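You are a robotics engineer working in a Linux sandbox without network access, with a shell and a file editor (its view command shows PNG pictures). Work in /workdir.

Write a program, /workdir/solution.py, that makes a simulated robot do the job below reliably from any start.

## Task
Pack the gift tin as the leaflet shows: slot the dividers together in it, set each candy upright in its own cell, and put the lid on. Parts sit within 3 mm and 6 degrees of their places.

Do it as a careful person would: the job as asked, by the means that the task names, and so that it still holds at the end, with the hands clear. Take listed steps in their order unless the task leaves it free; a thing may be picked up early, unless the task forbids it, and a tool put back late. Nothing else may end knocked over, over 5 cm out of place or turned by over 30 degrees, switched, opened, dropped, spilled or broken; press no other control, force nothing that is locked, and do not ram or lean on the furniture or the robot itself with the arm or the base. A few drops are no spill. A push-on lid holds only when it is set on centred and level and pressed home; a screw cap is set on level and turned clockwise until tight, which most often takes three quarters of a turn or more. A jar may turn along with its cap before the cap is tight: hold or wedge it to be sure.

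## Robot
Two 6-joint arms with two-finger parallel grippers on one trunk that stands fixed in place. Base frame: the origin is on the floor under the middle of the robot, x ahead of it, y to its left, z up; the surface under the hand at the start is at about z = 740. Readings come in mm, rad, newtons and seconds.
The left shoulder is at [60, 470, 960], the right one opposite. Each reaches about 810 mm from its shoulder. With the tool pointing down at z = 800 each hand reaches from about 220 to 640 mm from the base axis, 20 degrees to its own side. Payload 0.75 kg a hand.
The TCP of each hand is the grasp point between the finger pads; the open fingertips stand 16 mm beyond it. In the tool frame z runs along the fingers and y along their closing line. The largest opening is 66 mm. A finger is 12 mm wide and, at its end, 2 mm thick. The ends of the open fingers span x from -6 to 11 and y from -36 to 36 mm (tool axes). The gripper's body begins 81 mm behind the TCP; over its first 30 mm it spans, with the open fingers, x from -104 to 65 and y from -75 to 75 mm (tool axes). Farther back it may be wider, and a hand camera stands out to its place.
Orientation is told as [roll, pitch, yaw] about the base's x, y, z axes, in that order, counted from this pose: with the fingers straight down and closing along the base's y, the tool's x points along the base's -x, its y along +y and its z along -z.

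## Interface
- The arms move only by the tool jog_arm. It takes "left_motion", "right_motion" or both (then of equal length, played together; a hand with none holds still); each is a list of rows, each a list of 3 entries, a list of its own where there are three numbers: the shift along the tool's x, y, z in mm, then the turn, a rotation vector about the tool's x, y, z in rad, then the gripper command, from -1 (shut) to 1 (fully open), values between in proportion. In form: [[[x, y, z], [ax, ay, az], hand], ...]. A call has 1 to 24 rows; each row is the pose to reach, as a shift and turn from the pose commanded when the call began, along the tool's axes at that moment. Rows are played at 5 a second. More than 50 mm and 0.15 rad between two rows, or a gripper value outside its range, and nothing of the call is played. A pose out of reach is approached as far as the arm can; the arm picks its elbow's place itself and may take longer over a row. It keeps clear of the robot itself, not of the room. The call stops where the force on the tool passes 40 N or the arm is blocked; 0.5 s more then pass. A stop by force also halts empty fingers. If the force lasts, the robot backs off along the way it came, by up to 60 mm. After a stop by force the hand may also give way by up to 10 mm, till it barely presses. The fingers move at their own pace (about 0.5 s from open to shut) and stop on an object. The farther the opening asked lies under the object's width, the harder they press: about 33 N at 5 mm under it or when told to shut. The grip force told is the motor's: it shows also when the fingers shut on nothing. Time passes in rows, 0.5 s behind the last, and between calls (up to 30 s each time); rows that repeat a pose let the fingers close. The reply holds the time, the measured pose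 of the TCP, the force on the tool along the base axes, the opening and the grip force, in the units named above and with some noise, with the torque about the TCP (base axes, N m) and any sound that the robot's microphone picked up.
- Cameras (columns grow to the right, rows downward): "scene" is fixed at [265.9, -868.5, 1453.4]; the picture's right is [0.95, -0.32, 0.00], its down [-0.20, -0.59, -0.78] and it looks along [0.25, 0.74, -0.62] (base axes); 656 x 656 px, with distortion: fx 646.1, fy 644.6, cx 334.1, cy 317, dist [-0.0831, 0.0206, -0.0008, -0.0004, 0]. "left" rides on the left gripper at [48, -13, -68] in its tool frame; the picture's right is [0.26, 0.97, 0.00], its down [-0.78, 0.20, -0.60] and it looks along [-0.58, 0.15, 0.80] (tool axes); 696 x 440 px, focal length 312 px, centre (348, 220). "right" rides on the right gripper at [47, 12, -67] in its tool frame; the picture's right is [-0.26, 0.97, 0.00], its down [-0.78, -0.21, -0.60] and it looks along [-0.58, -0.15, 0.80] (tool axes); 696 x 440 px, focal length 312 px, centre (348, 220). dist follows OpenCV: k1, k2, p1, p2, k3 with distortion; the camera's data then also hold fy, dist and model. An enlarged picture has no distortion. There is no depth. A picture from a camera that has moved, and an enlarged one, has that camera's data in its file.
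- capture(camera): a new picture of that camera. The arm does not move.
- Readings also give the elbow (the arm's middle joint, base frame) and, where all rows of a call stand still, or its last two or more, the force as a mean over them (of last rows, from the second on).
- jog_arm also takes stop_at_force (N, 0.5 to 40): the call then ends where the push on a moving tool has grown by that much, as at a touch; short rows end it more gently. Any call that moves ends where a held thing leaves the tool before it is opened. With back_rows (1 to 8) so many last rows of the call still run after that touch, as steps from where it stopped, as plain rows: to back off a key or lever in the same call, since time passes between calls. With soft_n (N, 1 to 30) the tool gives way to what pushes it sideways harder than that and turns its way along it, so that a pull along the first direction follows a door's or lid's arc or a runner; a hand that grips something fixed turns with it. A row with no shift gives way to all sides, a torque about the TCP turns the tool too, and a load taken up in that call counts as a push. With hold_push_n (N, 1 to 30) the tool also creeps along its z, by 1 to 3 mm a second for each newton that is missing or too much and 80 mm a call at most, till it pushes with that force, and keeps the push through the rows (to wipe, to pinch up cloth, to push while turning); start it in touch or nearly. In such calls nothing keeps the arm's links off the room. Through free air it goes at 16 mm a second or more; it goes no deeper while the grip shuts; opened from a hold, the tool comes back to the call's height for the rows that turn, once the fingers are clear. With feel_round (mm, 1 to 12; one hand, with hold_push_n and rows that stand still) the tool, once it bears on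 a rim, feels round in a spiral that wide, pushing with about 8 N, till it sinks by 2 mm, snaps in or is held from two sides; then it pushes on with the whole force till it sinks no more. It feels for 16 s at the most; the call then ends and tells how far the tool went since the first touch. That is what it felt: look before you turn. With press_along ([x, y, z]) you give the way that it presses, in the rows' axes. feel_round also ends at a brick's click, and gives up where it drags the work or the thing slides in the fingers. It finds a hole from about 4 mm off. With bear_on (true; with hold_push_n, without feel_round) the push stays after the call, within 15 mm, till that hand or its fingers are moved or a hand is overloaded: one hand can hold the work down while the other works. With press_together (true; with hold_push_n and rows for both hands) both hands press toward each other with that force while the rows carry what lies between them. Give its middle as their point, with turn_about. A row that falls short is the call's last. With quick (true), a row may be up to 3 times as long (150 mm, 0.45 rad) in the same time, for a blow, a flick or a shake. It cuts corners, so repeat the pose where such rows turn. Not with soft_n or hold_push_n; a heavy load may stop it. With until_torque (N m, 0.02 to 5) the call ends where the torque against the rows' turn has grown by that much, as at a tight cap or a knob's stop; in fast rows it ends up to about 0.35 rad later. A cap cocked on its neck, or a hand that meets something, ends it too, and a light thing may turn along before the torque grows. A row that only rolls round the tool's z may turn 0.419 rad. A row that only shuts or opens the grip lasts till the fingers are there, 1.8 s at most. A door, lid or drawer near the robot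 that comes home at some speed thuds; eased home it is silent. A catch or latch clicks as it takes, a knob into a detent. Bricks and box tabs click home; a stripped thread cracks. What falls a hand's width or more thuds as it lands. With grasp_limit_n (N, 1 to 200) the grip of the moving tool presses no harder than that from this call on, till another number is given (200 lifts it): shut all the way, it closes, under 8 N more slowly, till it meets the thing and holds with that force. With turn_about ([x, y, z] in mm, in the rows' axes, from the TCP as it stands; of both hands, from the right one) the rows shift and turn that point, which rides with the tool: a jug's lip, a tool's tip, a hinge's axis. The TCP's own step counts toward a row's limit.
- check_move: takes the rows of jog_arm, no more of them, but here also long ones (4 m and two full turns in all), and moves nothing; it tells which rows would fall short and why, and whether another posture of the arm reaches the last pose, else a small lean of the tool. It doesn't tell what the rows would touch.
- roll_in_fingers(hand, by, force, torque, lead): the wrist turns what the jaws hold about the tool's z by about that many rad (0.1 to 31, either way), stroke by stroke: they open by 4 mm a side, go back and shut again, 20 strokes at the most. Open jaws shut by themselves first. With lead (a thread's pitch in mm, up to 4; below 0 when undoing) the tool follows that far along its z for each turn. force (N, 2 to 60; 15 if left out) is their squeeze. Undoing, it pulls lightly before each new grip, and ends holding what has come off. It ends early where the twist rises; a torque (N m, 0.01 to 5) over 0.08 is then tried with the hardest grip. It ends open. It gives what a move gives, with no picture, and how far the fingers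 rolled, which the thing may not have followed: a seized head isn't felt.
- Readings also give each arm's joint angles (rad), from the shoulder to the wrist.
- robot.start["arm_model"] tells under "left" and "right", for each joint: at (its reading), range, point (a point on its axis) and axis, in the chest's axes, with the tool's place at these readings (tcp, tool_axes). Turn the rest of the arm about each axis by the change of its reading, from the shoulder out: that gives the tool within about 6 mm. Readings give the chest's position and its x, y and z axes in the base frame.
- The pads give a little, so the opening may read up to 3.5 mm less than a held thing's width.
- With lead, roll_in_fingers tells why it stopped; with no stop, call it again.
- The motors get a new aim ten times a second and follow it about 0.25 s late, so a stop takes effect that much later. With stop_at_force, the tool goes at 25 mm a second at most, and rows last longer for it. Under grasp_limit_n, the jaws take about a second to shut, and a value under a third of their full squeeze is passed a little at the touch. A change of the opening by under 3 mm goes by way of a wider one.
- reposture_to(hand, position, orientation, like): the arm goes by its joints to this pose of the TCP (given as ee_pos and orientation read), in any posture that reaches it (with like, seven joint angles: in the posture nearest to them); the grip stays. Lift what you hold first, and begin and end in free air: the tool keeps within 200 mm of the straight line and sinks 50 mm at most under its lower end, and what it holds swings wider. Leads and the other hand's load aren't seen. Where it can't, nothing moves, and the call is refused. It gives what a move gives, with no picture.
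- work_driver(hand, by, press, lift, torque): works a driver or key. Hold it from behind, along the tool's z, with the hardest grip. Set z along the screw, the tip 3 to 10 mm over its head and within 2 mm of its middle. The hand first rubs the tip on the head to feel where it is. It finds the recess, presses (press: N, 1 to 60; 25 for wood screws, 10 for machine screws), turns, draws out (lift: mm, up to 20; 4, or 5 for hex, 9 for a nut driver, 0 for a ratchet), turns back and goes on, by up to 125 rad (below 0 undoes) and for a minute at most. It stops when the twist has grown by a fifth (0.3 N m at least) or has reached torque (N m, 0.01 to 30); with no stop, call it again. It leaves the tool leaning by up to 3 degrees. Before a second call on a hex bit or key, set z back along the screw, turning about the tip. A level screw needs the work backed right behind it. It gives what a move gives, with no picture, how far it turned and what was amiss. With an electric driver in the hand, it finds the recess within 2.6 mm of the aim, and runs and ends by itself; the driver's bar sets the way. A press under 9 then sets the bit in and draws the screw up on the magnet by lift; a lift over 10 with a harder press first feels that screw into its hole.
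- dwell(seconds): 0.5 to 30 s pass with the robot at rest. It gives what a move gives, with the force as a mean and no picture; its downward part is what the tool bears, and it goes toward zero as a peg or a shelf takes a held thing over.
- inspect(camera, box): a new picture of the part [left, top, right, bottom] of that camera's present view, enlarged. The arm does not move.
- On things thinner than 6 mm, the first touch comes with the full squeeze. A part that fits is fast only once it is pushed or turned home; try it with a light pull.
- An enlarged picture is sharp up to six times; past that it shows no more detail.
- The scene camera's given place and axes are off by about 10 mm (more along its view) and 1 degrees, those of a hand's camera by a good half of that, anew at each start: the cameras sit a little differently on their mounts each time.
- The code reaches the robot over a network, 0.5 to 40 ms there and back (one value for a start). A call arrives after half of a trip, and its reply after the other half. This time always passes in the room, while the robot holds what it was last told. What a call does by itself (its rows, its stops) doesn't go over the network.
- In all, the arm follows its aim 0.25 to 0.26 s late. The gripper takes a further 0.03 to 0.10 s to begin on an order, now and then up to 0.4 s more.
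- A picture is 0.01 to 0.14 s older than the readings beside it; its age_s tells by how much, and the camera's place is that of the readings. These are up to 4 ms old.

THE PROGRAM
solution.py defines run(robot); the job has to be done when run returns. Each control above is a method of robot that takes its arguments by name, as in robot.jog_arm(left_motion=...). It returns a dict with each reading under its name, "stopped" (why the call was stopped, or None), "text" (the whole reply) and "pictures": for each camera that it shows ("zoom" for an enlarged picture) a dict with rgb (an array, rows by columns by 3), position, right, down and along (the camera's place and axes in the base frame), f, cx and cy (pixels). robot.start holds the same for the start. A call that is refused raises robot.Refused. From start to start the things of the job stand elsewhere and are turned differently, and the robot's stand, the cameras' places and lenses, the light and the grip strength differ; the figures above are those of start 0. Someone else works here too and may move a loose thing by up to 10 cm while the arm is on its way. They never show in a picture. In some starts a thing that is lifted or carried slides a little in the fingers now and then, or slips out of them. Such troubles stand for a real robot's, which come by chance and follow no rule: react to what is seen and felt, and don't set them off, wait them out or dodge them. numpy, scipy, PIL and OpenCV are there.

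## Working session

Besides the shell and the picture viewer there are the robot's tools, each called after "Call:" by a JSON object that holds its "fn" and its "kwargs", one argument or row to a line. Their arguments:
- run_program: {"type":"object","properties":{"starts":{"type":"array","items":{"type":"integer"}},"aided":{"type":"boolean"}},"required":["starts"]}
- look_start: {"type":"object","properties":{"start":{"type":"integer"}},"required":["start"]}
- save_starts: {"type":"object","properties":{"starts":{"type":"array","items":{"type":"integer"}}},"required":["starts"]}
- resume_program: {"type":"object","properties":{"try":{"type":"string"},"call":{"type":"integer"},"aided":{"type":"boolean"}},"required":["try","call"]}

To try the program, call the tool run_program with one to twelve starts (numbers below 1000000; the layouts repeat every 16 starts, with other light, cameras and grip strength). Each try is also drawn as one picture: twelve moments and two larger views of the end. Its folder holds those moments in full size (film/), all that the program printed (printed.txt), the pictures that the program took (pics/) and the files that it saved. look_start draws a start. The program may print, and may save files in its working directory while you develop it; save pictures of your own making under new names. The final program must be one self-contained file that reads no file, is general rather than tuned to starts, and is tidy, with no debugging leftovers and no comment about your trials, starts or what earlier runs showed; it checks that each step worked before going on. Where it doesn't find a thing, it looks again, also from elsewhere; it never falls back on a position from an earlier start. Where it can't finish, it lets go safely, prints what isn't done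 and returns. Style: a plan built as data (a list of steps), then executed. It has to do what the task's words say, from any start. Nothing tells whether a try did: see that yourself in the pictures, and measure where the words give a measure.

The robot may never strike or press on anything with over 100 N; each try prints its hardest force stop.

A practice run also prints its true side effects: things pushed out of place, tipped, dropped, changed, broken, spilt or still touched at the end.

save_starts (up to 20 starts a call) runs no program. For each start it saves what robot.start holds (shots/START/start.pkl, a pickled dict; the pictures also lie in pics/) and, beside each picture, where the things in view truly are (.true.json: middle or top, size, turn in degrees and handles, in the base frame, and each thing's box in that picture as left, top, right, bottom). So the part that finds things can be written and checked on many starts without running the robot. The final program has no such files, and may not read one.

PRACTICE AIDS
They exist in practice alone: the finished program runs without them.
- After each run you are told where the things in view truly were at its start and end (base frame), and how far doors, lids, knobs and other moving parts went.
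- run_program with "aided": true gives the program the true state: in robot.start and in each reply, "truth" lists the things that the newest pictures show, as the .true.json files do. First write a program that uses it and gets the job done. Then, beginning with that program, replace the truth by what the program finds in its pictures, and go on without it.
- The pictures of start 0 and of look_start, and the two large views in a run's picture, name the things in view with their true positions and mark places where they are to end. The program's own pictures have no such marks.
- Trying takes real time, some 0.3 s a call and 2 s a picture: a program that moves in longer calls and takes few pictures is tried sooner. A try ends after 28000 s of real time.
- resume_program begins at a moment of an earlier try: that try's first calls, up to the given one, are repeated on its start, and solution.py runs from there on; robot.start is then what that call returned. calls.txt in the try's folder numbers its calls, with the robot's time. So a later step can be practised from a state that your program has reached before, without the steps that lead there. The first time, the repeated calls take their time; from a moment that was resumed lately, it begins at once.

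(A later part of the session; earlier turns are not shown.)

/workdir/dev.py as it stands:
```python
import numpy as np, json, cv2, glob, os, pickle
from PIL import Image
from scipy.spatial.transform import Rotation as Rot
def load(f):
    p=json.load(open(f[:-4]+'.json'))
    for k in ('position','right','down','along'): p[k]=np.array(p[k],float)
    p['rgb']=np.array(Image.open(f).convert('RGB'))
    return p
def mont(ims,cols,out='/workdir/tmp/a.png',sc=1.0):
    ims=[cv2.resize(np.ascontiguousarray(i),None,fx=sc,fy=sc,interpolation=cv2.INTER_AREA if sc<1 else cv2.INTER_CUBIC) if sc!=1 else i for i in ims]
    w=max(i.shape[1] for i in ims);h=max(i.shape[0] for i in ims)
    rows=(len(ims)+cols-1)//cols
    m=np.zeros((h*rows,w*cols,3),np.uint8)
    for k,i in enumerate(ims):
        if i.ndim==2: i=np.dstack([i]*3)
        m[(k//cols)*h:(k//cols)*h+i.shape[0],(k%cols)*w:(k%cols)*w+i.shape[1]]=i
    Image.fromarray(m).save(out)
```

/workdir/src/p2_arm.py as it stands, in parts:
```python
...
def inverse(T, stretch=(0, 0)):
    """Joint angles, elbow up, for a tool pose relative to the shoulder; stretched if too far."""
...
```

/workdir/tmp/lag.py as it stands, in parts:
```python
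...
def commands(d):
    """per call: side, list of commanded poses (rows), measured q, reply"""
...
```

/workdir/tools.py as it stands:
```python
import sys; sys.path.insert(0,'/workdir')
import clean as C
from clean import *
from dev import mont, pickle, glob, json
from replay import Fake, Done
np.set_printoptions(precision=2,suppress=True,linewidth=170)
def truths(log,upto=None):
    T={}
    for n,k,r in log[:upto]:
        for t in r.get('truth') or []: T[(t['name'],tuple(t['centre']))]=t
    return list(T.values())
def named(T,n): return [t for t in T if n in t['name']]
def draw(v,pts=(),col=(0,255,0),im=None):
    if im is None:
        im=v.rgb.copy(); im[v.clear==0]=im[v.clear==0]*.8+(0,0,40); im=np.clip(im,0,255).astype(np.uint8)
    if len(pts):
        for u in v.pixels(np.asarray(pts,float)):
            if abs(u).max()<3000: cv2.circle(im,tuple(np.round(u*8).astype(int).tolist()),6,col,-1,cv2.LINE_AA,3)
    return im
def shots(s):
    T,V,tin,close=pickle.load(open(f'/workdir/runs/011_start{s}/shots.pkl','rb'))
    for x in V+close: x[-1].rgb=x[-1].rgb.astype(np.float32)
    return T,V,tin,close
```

```bash
cd /workdir && python tmp/lag.py; grep '~' runs/022_start7/notes.txt | sed -n '60,120p' | sed 's/  */ /g'
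```

```text
156 5 dcmd [41.  0. -3.] lag [ 9.7 -6.3  8.7] err [-1.2 -3.6] 11.9 F [ 1.2  1.9]
157 2 dcmd [  9.5   9.7 -19.2] lag [ 7.9 -5.1  5.2] err [-0.6 -2.9] 7.9 F [ 2.3  2.1]
158 2 dcmd [  9.4   9.9 -19.3] lag [ 9.7 -6.2  7.2] err [-1.  -3.7] 10.5 F [ 2.6  2.2]
159 2 dcmd [  8.5   3.9 -12.5] lag [ 8.9 -3.5  3. ] err [-0.9 -4. ] 8.3 F [ 1.8  1.4]
160 2 dcmd [ 5.9  2.4 -8.4] lag [ 5.9 -0.3  2.9] err [-1.4 -3.2] 8.3 F [ 2.7  1.9]
161 2 dcmd [ 5.7 -0.5 -5.2] lag [ 9.9 -0.4  5.4] err [-2.5 -5.4] 14.6 F [-1.   1.4]
162 2 dcmd [ 4.1 -2.7 -1.4] lag [12.1 -0.3  6.6] err [-3.2 -6.8] 18.1 F [-2.4  1. ]
163 2 dcmd [ 4.1 -2.8 -1.4] lag [ 12.3   5.    5.2] err [-4.6 -8.4] 22.2 F [-6.2  1.1]
164 2 dcmd [ 5.8 -4.  -1.8] lag [  8.9  11.1   3.5] err [-5.6 -8.2] 23.1 F [-6.3  2. ]
165 2 dcmd [ 4.2 -3.  -1.3] lag [ 9.3  8.3  8.4] err [-5.8 -7.7] 25.7 F [-7.7  0.8]
166 2 dcmd [ 4.2 -3.  -1.2] lag [ 10.3   9.2   6.5] err [-5.9 -8.5] 25.7 F [-9.3  0.5]
167 2 dcmd [ 4.2 -3.  -1.2] lag [  8.5  12.    5.5] err [-6.3 -8.3] 25.7 F [-7.8  1.6]
172 5 dcmd [40.8  0.  -3. ] lag [ 5.8 -3.1  3.2] err [-0.5 -2.3] 5.9 F [ 1.6  0.9]
173 2 dcmd [  8.   12.7 -20.6] lag [ 5.3 -4.5  5.2] err [-0.4 -1.6] 5.9 F [ 1.3  1.2]
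174 2 dcmd [ 10.1   8.7 -18.8] lag [ 6.5 -5.2  2. ] err [ 0.2 -2.1] 3.2 F [ 1.3  1.8]
175 2 dcmd [  7.2   8.2 -15.4] lag [ 0.9  5.  -0.9] err [-1.5 -1.9] 4.9 F [ 2.5  2.7]
176 2 dcmd [10.  -3.7 -6.3] lag [ 2.5  9.6 -2. ] err [-3.  -4.1] 9.9 F [-1.4  0.6]
177 2 dcmd [ 6.7 -4.3 -2.4] lag [  6.7  12.1   0.7] err [-5.  -7.2] 19.3 F [-6.9  0.7]
178 2 dcmd [ 4.1 -2.7 -1.4] lag [ 4.2 17.1 -1.8] err [-5.6 -7.2] 19.3 F [-7.   0.6]
179 2 dcmd [ 4.2 -2.8 -1.4] lag [ 4.3 17.6 -2.4] err [-5.7 -7.4] 19.3 F [-7.   0.6]
180 2 dcmd [ 6.2 -4.2 -2. ] lag [ 8.4 13.8 -2.7] err [-5.2 -8.6] 19.3 F [-7.3  1. ]
181 2 dcmd [ 4.2 -2.9 -1.3] lag [ 8.6 11.9 -1. ] err [-5.  -8.2] 19.3 F [-8.7  1. ]
182 2 dcmd [ 4.2 -2.9 -1.3] lag [ 7.3 12.7 -0.5] err [-5.1 -7.7] 19.3 F [-6.7  1.1]
183 2 dcmd [ 4.2 -3.  -1.3] lag [  9.2  11.2   0.8] err [-5.3 -8.4] 21.0 F [-8.8  2. ]
206 5 dcmd [-0.  8. -3.] lag [-1.1  5.7  1.3] err [-2.1 -1. ] 6.1 F [ 1.9  1.1]
207 2 dcmd [ 14.3   4.1 -18.2] lag [ 2.7  3.6  0.7] err [-1.8 -2.2] 7.3 F [ 0.6  2.5]
208 2 dcmd [ 14.    4.6 -18.5] lag [ 0.5  4.6  0.2] err [-1.8 -1.4] 5.6 F [ 1.3  1.8]
209 2 dcmd [ 11.1   3.  -14.1] lag [-4.   3.1  2.9] err [-1.1  1.2] 2.0 F [ 0.3  4.5]
210 2 dcmd [  7.9   5.1 -12.9] lag [-2.7 -0.2  3.8] err [-0.3  1.4] 1.0 F [-0.   5.4]
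211 2 dcmd [  4.7   5.3 -10.1] lag [ 4.9 -1.5  3.2] err [-0.9 -2.1] 6.8 F [ 1.9  2.3]
212 2 dcmd [ 2.8  0.6 -3.5] lag [ 4.1  1.7  1. ] err [-1.5 -2.4] 6.8 F [ 0.6  1.4]
213 2 dcmd [ 4.1 -1.9 -2.2] lag [ 2.6  3.4  2.3] err [-2.1 -2.1] 8.4 F [-1.2  2.3]
214 2 dcmd [ 4.1 -2.  -2.2] lag [ 2.5  5.5  3.3] err [-3.  -2.6] 11.2 F [-1.5  2.2]
215 2 dcmd [ 6.6 -3.3 -3.3] lag [ 2.3  8.6  3.5] err [-4.2 -3.3] 14.2 F [-3.  2.]
216 2 dcmd [ 4.2 -2.1 -2. ] lag [  3.5  10.6   1.4] err [-4.7 -4.4] 15.4 F [-3.6  2.5]
217 2 dcmd [ 4.2 -2.1 -2. ] lag [  1.2  11.6   4.4] err [-5.3 -3.5] 17.0 F [-3.3  1.8]
218 2 dcmd [ 4.2 -2.1 -2.1] lag [  3.7  11.5   4.7] err [-5.8 -4.7] 19.8 F [-3.8  1.9]
[192] ~glide [ -0.15 0.16 -25.13 0.22 0.15 -0.23] 2.2
[193] ~glide [ -0.32 1.1 -18.12 0.19 0.29 -0.07] 2.5
[194] ~glide [ -0.38 1.01 -13.04 0.25 0.28 -0.12] 1.8
[195] ~glide [ 0.09 0.85 -9.73 0.23 0.35 -0.04] 2.5
[196] ~glide [-0.12 0.65 -6.94 0.18 0.31 -0.06] 2.4
[197] ~glide [ 0.76 -0.06 -4.44 0.15 0.32 -0.09] 2.7
[198] ~glide [ 1.36 -0.65 -1.56 0.09 0.23 0. ] 2.7
[199] ~glide [ 1.47 -0.75 -0.58 0.04 0.12 -0.06] 2.9
[206] ~aim [-0.31 -0.66 -2.61 0.05 0.29 0.15] 
[206] ~glide [ -0.31 -0.66 -37.11 0.05 0.29 0.15] 1.1
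[207] ~glide [ -0.13 0.08 -27.84 0.01 0.21 0.06] 2.5
[208] ~glide [ 0.05 0.23 -20.64 0.09 0.25 -0.01] 1.8
[209] ~glide [ -0.05 1.02 -17.02 0.22 0.38 -0.21] 4.5
[210] ~glide [ -0.13 1.34 -12.14 0.32 0.35 -0.26] 5.4
[211] ~glide [ 0.75 0.24 -5.07 0.01 0.2 -0.21] 2.3
[212] ~glide [ 1.13 -0.2 -3.17 0. 0.21 -0.23] 1.4
[213] ~glide [ 1.04 -0.53 -1.96 -0.11 0.22 -0.13] 2.3
[214] ~glide [ 1.05 -1.13 0.01 -0.23 0.1 -0.26] 2.2
[214] ~glide [ 1.05 -1.13 -7.99 -0.23 0.1 -0.26] 2.2
[215] ~glide [ 1.35 -1.49 -4.89 -0.42 0.05 -0.34] 2.0
[216] ~glide [ 1.33 -1.6 -2.32 -0.42 -0.05 -0.36] 2.5
[217] ~glide [ 1.64 -1.52 -1.72 -0.54 -0.06 -0.31] 1.8
[218] ~glide [ 1.44 -1.74 0.96 -0.65 -0.17 -0.32] 1.9
[223] ~aim [ 0.59 0.26 -1.5 -0.02 0.04 -0.02] 
[223] ~glide [ 0.59 0.26 -36. -0.02 0.04 -0.02] 0.1
[224] ~glide [ 0.52 0.88 -30.23 -0.03 -0.05 0.04] 1.4
[225] ~glide [ 0.29 1.19 -20.93 -0.06 -0.01 0.07] 1.8
[226] ~glide [ 1.03 0.2 -14.95 -0.08 -0.09 0.01] 1.8
[227] ~glide [ 0.55 -0.23 -10.43 0. 0.05 -0.05] 2.6
[228] ~glide [ 0.21 0.35 -9.13 0.06 0.06 -0.05] 4.7
[229] ~touch [ 0.39 0.18 -6.23 -0.01 0.07 0.03] 5.6
[234] ~aim [-2.2 1.51 -2.22 0.12 0.32 0.29] 
[235] ~aim [ 0.15 -0.01 -1.5 -0.03 -0.03 -0.23] 
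[235] ~glide [ 0.15 -0.01 -36. -0.03 -0.03 -0.23] 2.2
[236] ~glide [ 0.42 -0.09 -27.5 0.03 0.01 -0.38] 1.2
[237] ~glide [ 0.52 -0.04 -19.11 0. -0.01 -0.4 ] 1.7
[238] ~glide [ 0.12 0.33 -13.12 0.03 0.02 -0.45] 2.2
[239] ~glide [ 0.72 -0.43 -8.84 -0.16 -0.08 -0.55] 2.1
[240] ~glide [ 0.37 -0.35 -7.24 -0.04 -0.07 -0.51] 1.6
[241] ~glide [ 0.62 0.19 -6.22 0.04 0.05 -0.69] 3.2
[242] ~glide [ 0.88 0.02 -3.32 0.02 0.06 -0.72] 2.4
[243] ~glide [ 1.22 -0.65 -1.06 -0.2 -0.16 -0.73] 2.7
[244] ~glide [ 1.42 -0.6 1.04 -0.33 -0.16 -0.75] 1.8
[244] ~glide [ 1.42 -0.6 -6.96 -0.33 -0.16 -0.75] 1.8
[245] ~glide [ 1.51 -0.84 -3.78 -0.45 -0.27 -0.77] 1.9
[246] ~glide [ 1.41 -1.05 -2.09 -0.51 -0.32 -0.79] 2.3
[247] ~glide [ 1.61 -1.47 0.38 -0.62 -0.43 -0.8 ] 1.6
[252] ~aim [-0.09 1.29 -3.1 0.05 0.23 0.26] 
[253] ~aim [ 0.07 -0.15 0.08 0.12 0.19 -0.18] 
[253] ~glide [ 0.07 -0.15 -34.42 0.12 0.19 -0.18] 2.5
[254] ~glide [ -0.33 0.19 -26.32 0.08 0.22 -0.37] 2.1
[255] ~glide [ -0.03 -0.14 -18.45 0.1 0.14 -0.56] 1.5
[256] ~glide [ 0.1 -0.07 -12.64 0.02 0.17 -0.5 ] 1.9
[257] ~glide [ 0.37 -0.2 -9.57 0. 0.06 -0.64] 1.5
[258] ~glide [ 0.31 0.24 -6.68 0.04 0.08 -0.67] 3.0
[259] ~glide [ 0.57 0.69 -6.15 0.14 0.2 -0.73] 4.3
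[260] ~touch [ 0.73 0.77 -5.75 0.25 0.26 -0.74] 11.3
[265] ~aim [-0.68 -0.47 -1.46 -0.09 0.22 0.11] 
[265] ~glide [ -0.68 -0.47 -35.96 -0.09 0.22 0.11] 1.6
[266] ~glide [ -0.43 0.17 -28.27 0.09 0.25 -0.08] 1.5
[267] ~glide [ -0.61 0.53 -19.89 -0.06 0.17 -0.15] 2.0
```

```bash
cd /workdir && cat > tmp/lag2.py <<'E'
import sys; sys.path.insert(0,'/workdir/tmp')
from lag import *
def tr(C,a,b):
    for i in range(a,b+1):
        if i not in C: continue
        s,P,q,r=C[i]; c=inverse(P[-1]); c0=inverse(P[0]); c1=inverse(P[-3]) if len(P)>2 else c0
        print(i,len(P)-1,'dcmd',(c-c0)*1e3,'last',(c-c1)*1e3,'lag',(q-c)*1e3)
C=commands('022_start7'); tr(C,222,270)
E
python tmp/lag2.py; sed -n 1,60p tmp/ex3.py
```

```text
222 8 dcmd [ 141.6  149.8 -195.1    0.4   74.6  147.3] last [ 0.   0.  -0.   1.6 -0.3 -4.8] lag [-3.4  1.7 15.7 -2.4 -2.   1.3]
223 5 dcmd [-4. -0.  8. -3. -3.  0.] last [-4.  10.6  2.9 -4.  -9.6 -4. ] lag [ 0.4  3.5  1.4  2.4  4.5 -0.5]
224 2 dcmd [  0.4  13.6   5.4   1.  -19.   -1.6] last [  0.4  13.6   5.4   1.  -19.   -1.6] lag [-0.2  2.  -4.3 -0.  12.7  2.8]
225 2 dcmd [  0.8  13.3   6.    1.1 -19.3  -1.3] last [  0.8  13.3   6.    1.1 -19.3  -1.3] lag [-1.4  6.1 -7.1 -0.  11.3  3.5]
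226 2 dcmd [  0.9   9.9   5.8   0.9 -15.7  -0.8] last [  0.9   9.9   5.8   0.9 -15.7  -0.8] lag [-1.9  4.  -4.4 -2.  11.9  4.1]
227 2 dcmd [ 1.   9.   0.5  0.6 -9.6 -0. ] last [ 1.   9.   0.5  0.6 -9.6 -0. ] lag [-2.   1.5  0.4 -1.1  6.8  3.2]
228 2 dcmd [ 0.3  6.7 -0.4  0.4 -6.3 -0.4] last [ 0.3  6.7 -0.4  0.4 -6.3 -0.4] lag [-2.2 -1.3 -1.4 -2.1 10.6  3.9]
229 2 dcmd [ 0.3  5.1  1.   0.4 -6.1 -0.3] last [ 0.3  5.1  1.   0.4 -6.1 -0.3] lag [-3.  -1.3 -0.9 -1.4 10.7  4.7]
230 6 dcmd [  -3.  -130.4  -42.9   -1.8  130.8    5.4] last [  0.  -15.7  -8.8  -0.1  24.7   0.1] lag [ 0.2 42.4 21.6  0.3 -8.9  1. ]
231 8 dcmd [-137.9  -85.7  226.9    0.8 -132.7 -138.6] last [ 0.   0.  -0.   4.7 -0.1 -0.9] lag [-1.8 43.4  0.5 -1.9  1.5 -5.4]
233 9 dcmd [ 143.4  154.8 -203.7   -1.4   77.7  147.9] last [ 0.   0.  -0.   3.6 -0.4 -0.3] lag [ 0.1  5.9  6.8 -3.9  1.4 -2.7]
234 5 dcmd [-4. -0.  8. -3. -3. -4.] last [-4.  10.7  2.9 -4.  -9.6 -4. ] lag [ 2.5  7.3 -8.4  5.3  5.6  5.7]
235 5 dcmd [-0.3 -0.4  5.9 -2.3 -2.5 -2.2] last [-4.  10.7  2.9 -4.  -9.6 -4. ] lag [ 2.1  4.6 -5.8  3.7  8.5 -0. ]
236 2 dcmd [ -0.4  13.8   5.2   1.  -18.9  -2.3] last [ -0.4  13.8   5.2   1.  -18.9  -2.3] lag [ 2.1  3.9 -2.7  2.6  4.6 -0.6]
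237 2 dcmd [  0.   14.8   3.4   1.  -18.1  -1.9] last [  0.   14.8   3.4   1.  -18.1  -1.9] lag [ 1.9  4.4 -2.1  1.7  4.   0.5]
238 2 dcmd [  0.2  11.    1.7   0.7 -12.6  -1.1] last [  0.2  11.    1.7   0.7 -12.6  -1.1] lag [ 1.8  5.4 -3.   1.   3.1  0.8]
239 2 dcmd [ 0.2  7.3  1.7  0.5 -8.9 -0.8] last [ 0.2  7.3  1.7  0.5 -8.9 -0.8] lag [ 1.3  5.4 -1.8  1.1  5.6 -0.8]
240 2 dcmd [ 0.3  6.3 -1.5  0.3 -4.8 -0.2] last [ 0.3  6.3 -1.5  0.3 -4.8 -0.2] lag [ 1.9  1.9  0.8 -0.3  4.7  1.7]
241 2 dcmd [-0.1  5.  -0.9  0.3 -4.  -0.5] last [-0.1  5.  -0.9  0.3 -4.  -0.5] lag [ 0.5 -1.7  3.1  0.4  3.5 -3.1]
242 2 dcmd [ 0.7  3.5  0.7  0.2 -4.2  0.2] last [ 0.7  3.5  0.7  0.2 -4.2  0.2] lag [-0.5 -0.5  4.9  0.7  0.7 -4.5]
243 2 dcmd [ 0.9  3.7 -1.1  0.1 -2.6  0.6] last [ 0.9  3.7 -1.1  0.1 -2.6  0.6] lag [-0.7  1.2  4.7 -0.7  4.7 -3.9]
244 2 dcmd [ 0.7  4.1 -2.   0.1 -2.2  0.5] last [ 0.7  4.1 -2.   0.1 -2.2  0.5] lag [-2.4  1.9  5.7  0.8  4.8 -6.6]
245 2 dcmd [ 0.9  5.7 -2.8  0.2 -3.   0.6] last [ 0.9  5.7 -2.8  0.2 -3.   0.6] lag [-3.1  3.2  7.6  0.3  4.5 -7.1]
246 2 dcmd [ 0.9  4.1 -2.   0.1 -2.2  0.7] last [ 0.9  4.1 -2.   0.1 -2.2  0.7] lag [-3.4  2.8  9.1  0.1  4.7 -7.4]
247 2 dcmd [ 0.6  4.1 -2.1  0.1 -2.1  0.4] last [ 0.6  4.1 -2.1  0.1 -2.1  0.4] lag [-3.7  3.8 11.1 -0.5  4.5 -7.6]
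248 6 dcmd [  -3.7 -130.2  -22.4   -0.7  121.    -7.2] last [  0.  -16.8  -7.1  -0.   24.    0.1] lag [-0.9 47.2  7.5 -2.3  5.   3.5]
249 8 dcmd [-139.7 -108.2  213.     1.7 -110.2 -126. ] last [ 0.   0.  -0.   0.7 -0.4 -0.4] lag [ 4.7 42.2 -3.3 -1.8  5.5  6.7]
251 8 dcmd [ 140.3  154.3 -202.3    0.6   77.1  145.6] last [ 0.   0.  -0.   3.1 -0.4 -4.8] lag [-0.6  5.7 15.3 -4.4 -5.6  6.6]
252 5 dcmd [-4. -0.  8. -3. -3.  0.] last [-4.  10.7  2.9 -4.  -9.6 -4. ] lag [-0.6  2.7 -3.3  4.6  7.1  2.4]
253 5 dcmd [ 1.5  2.3  2.8 -1.9 -3.3 -0.2] last [-4.  10.7  2.8 -4.  -9.6 -4. ] lag [-0.1  1.7  3.7  5.1 -1.3 -2.4]
254 2 dcmd [ -0.4  13.8   5.1   1.1 -18.8  -2.3] last [ -0.4  13.8   5.1   1.1 -18.8  -2.3] lag [ 0.2  3.6  0.6  5.1  0.  -4.1]
255 2 dcmd [ -0.4  13.5   5.5   1.1 -18.8  -2.4] last [ -0.4  13.5   5.5   1.1 -18.8  -2.4] lag [ 1.   3.2  1.2  2.6  0.2 -4. ]
256 2 dcmd [ -0.3  10.1   2.6   0.8 -12.6  -1.6] last [ -0.3  10.1   2.6   0.8 -12.6  -1.6] lag [ 0.5  4.1  0.4  3.2  0.8 -2.9]
257 2 dcmd [-0.2  7.   1.6  0.5 -8.6 -1.1] last [-0.2  7.   1.6  0.5 -8.6 -1.1] lag [ 0.9  2.7  0.1  1.1  3.6 -3.2]
258 2 dcmd [-0.1  6.  -0.1  0.4 -5.9 -0.8] last [-0.1  6.  -0.1  0.4 -5.9 -0.8] lag [ 0.7  2.8  0.   0.5  2.8 -3. ]
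259 2 dcmd [ 0.4  3.8  0.7  0.3 -4.5 -0.1] last [ 0.4  3.8  0.7  0.3 -4.5 -0.1] lag [-1.  -0.8  1.1  1.1  2.8 -5.9]
260 2 dcmd [ 1.   3.5  0.7  0.2 -4.2  0.6] last [ 1.   3.5  0.7  0.2 -4.2  0.6] lag [-2.3 -4.8  3.2  0.7  2.6 -6.8]
261 6 dcmd [  -2.3 -134.6  -38.3    0.4  123.    -6.1] last [  0.  -15.9  -8.7  -0.1  24.7   0.1] lag [-0.5 48.1 10.8 -1.   0.1  2.2]
262 8 dcmd [-135.5  -86.7  226.8    0.6 -126.1 -122.5] last [ 0.   0.  -0.   4.7 -0.2 -1. ] lag [ 2.5 44.6 -5.1 -4.1  6.2  0.9]
264 8 dcmd [ 143.   153.9 -201.4   -1.1   73.   145.4] last [-0.   0.  -0.   0.9 -3.7 -0.4] lag [-0.6 -0.2 16.3 -3.1 -0.5  0.2]
265 5 dcmd [-4. -0.  8. -3. -0. -4.] last [-4.  10.7  2.9 -4.  -9.7 -4. ] lag [ 2.   3.5  1.4  6.2  3.7  1.7]
266 2 dcmd [ -1.4  13.9   5.2   1.1 -18.8  -3.4] last [ -1.4  13.9   5.2   1.1 -18.8  -3.4] lag [ 2.8  2.3  2.4  3.6  0.7  1.8]
267 2 dcmd [ -0.4  13.6   5.8   1.2 -19.3  -2.5] last [ -0.4  13.6   5.8   1.2 -19.3  -2.5] lag [ 2.9  6.5 -4.1  2.9  5.7  2.5]
268 2 dcmd [ -0.3   9.6   5.5   0.9 -14.9  -2. ] last [ -0.3   9.6   5.5   0.9 -14.9  -2. ] lag [ 2.1  4.7 -3.7  1.5  5.8  0.5]
269 2 dcmd [  0.3   7.4   3.4   0.7 -10.8  -0.9] last [  0.3   7.4   3.4   0.7 -10.8  -0.9] lag [ 1.2  5.  -5.5  1.5  7.3 -0.3]
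270 2 dcmd [ 0.6  5.2  2.7  0.5 -8.  -0.3] last [ 0.6  5.2  2.7  0.5 -8.  -0.3] lag [ 0.4  2.6 -2.9  1.5  7.2 -1.1]
def FOLLOW(*a): pass
def SETTLE(*a): pass
def run(robot):
    P=Workcell(robot); a=P.right; R=[]
    for x in P.arms: x.anchor(); x.bias[1]=-0.025
    P.park(P.left)
    P.travel(a,frame((560,-470,880),pointing_down(0)))
    T0=forward(a.command)
    for ax in (0,1,2,4,5):
        for s in list(range(1,36))+list(range(34,-1,-1)):
            d=np.zeros(6); d[ax]=s*(0.4 if ax<3 else 0.0015)
            a.play([inverse(frame(T0[:3,3]+d[:3],rotv(d[3:])@T0[:3,:3]))])
            R.append((ax,d[ax],a.command.copy(),a.q.copy(),np.delete(robot.log[-1][2]['right_joint angles'],2)))
    _pickle.dump(R,open('ex.pkl','wb'))
```

```bash
cd /workdir && ls runs/022_start7/pics | grep png | tr '\n' ' ' | cut -c1-1500; cat runs/022_start7/calls.txt | sed -n '186,206p'; ls runs/0*/pics/*zoom*.png | wc -l
```

```text
000_left.png 000_right.png 000_scene.png 003_left.png 005_left.png 009_right.png 011_right.png 016_left.png 019_left.png 021_left.png 024_left.png 026_left.png 029_left.png 031_left.png 034_left.png 039_right.png 042_right.png 044_right.png 047_right.png 049_right.png 052_right.png 054_right.png 057_right.png 066_left.png 070_left.png 073_left.png 075_left.png 078_left.png 080_left.png 086_right.png 088_right.png 091_right.png 093_right.png 096_right.png 098_right.png 101_right.png 117_zoom.png 133_right.png 148_zoom.png 165_left.png 190_left.png 194_left.png 197_left.png 201_left.png 203_left.png 208_right.png 210_right.png 214_right.png 217_right.png 220_right.png 226_left.png 239_left.png 241_left.png 259_left.png 270_left.png 289_left.png 303_left.png 322_left.png 333_left.png 358_left.png 361_left.png 374_left.png 376_left.png 402_left.png 423_left.png 448_left.png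 470_left.png 472_left.png 485_left.png 488_left.png 508_left.png 526_left.png 545_left.png 565_left.png 585_left.png 606_left.png 623_left.png 642_left.png 661_left.png 680_left.png 683_left.png 696_left.png 699_left.png 708_left.png 719_left.png 746_left.png 
186 345.5 s jog_arm
187 350.9 s jog_arm
188 351.8 s jog_arm
189 355.2 s jog_arm
190 355.2 s capture
191 357.6 s jog_arm
192 359.1 s jog_arm
193 360.0 s jog_arm
194 360.9 s jog_arm
195 361.9 s jog_arm
196 362.8 s jog_arm
197 363.7 s jog_arm
198 364.6 s jog_arm
199 365.6 s jog_arm
200 366.7 s jog_arm
201 368.2 s jog_arm
202 368.2 s capture
203 371.6 s jog_arm
204 371.6 s capture
205 374.0 s jog_arm
206 375.5 s jog_arm
109
```

```bash
cd /workdir && python - <<'E'
from dev import *
d='runs/022_start7/pics/'
mont([np.array(Image.open(d+f'{n}_left.png').convert('RGB')) for n in (226,239,241,374)],2)
E
```

```text
(no output)
```

View /workdir/tmp/a.png

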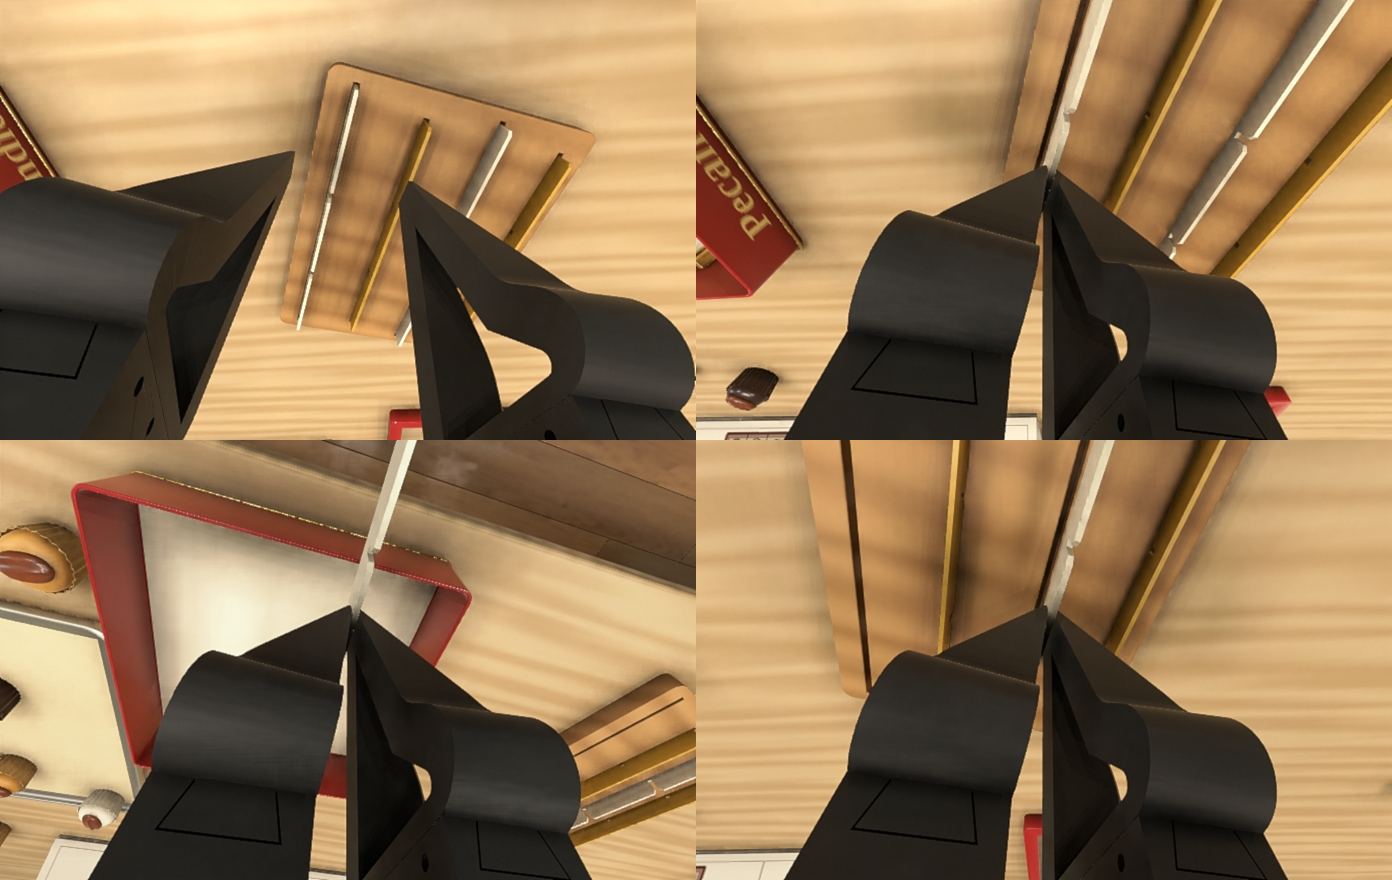

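```bash
cd /workdir && ls -la runs/*/ex.pkl; cat tmp/ex3b.py | head -30; cat tmp/ex3c.py | head -30; python -c "import matplotlib; print(matplotlib.__version__)"
```

```text
-rw-r--r-- 1 agent agent 24969 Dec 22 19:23 runs/014_start2/ex.pkl
-rw-r--r-- 1 agent agent 14693 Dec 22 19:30 runs/015_start2/ex.pkl
-rw-r--r-- 1 agent agent 90442 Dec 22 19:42 runs/016_start2/ex.pkl
import sys; sys.path.insert(0,'/workdir')
from tools import *
R=pickle.load(open(sys.argv[1]+'/ex.pkl','rb'))
W,H=300,250; im=np.full((H*4,W*5,3),255,np.uint8)
cols=[(255,0,0),(0,150,0),(0,0,255),(200,150,0),(200,0,200),(0,180,180)]
for ci,ax in enumerate((0,1,2,4,5)):
    S=[r for r in R if r[0]==ax]; c0=S[0][2]; q0=S[0][3]; j0=S[0][4]
    def line(row,y,col,scale,t=1):
        p=np.column_stack([ci*W+10+np.arange(len(y))*4,row*H+H/2-np.array(y)*scale]).astype(np.int32); cv2.polylines(im,[p],False,col,t,cv2.LINE_AA)
    for j in range(6):
        row=0 if j in(1,2,4) else 1
        line(row,[(r[2][j]-c0[j])*1e3 for r in S],cols[j],2); line(row,[(r[4][j]-j0[j])*1e3 for r in S],cols[j],2,2)
    for k in range(6):
        f=(8 if k<3 else 2000); row=2+k//3
        line(row,[gap(forward(r[2]),forward(c0))[k] for r in S],cols[k%3],f); line(row,[gap(forward(r[3]),forward(q0))[k] for r in S],cols[k%3],f,2)
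    cv2.line(im,(ci*W,0),(ci*W,H*4),(0,0,0))
cv2.imwrite('tmp/a.png',im[...,::-1])
import sys; sys.path.insert(0,'/workdir')
from tools import *
np.set_printoptions(precision=1,suppress=True,linewidth=220,formatter={'float':lambda x:'%5.1f'%x})
R=pickle.load(open('runs/016_start2/ex.pkl','rb'))
for ax in(5,4,1):
    S=[r for r in R if r[0]==ax]; print('axis',ax); last=S[0]
    for r in S[1:]:
        if abs(r[4]-last[4]).max()>0.0025: print('%.1f'%(r[1]*(1e3 if ax>2 else 1)),'dj',(r[4]-last[4])*1e3,'c-j',(r[2]-r[4])*1e3)
        last=rTraceback (most recent call last):
  File "<string>", line 1, in <module>
    import matplotlib; print(matplotlib.__version__)
    ^^^^^^^^^^^^^^^^^
ModuleNotFoundError: No module named 'matplotlib'
```

```bash
cd /workdir && cat tools.py | head -20; python tmp/ex3b.py runs/016_start2
```

```text
import sys; sys.path.insert(0,'/workdir')
import clean as C
from clean import *
from dev import mont, pickle, glob, json
from replay import Fake, Done
np.set_printoptions(precision=2,suppress=True,linewidth=170)
def truths(log,upto=None):
    T={}
    for n,k,r in log[:upto]:
        for t in r.get('truth') or []: T[(t['name'],tuple(t['centre']))]=t
    return list(T.values())
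def named(T,n): return [t for t in T if n in t['name']]
def draw(v,pts=(),col=(0,255,0),im=None):
    if im is None:
        im=v.rgb.copy(); im[v.clear==0]=im[v.clear==0]*.8+(0,0,40); im=np.clip(im,0,255).astype(np.uint8)
    if len(pts):
        for u in v.pixels(np.asarray(pts,float)):
            if abs(u).max()<3000: cv2.circle(im,tuple(np.round(u*8).astype(int).tolist()),6,col,-1,cv2.LINE_AA,3)
    return im
def shots(s):
```

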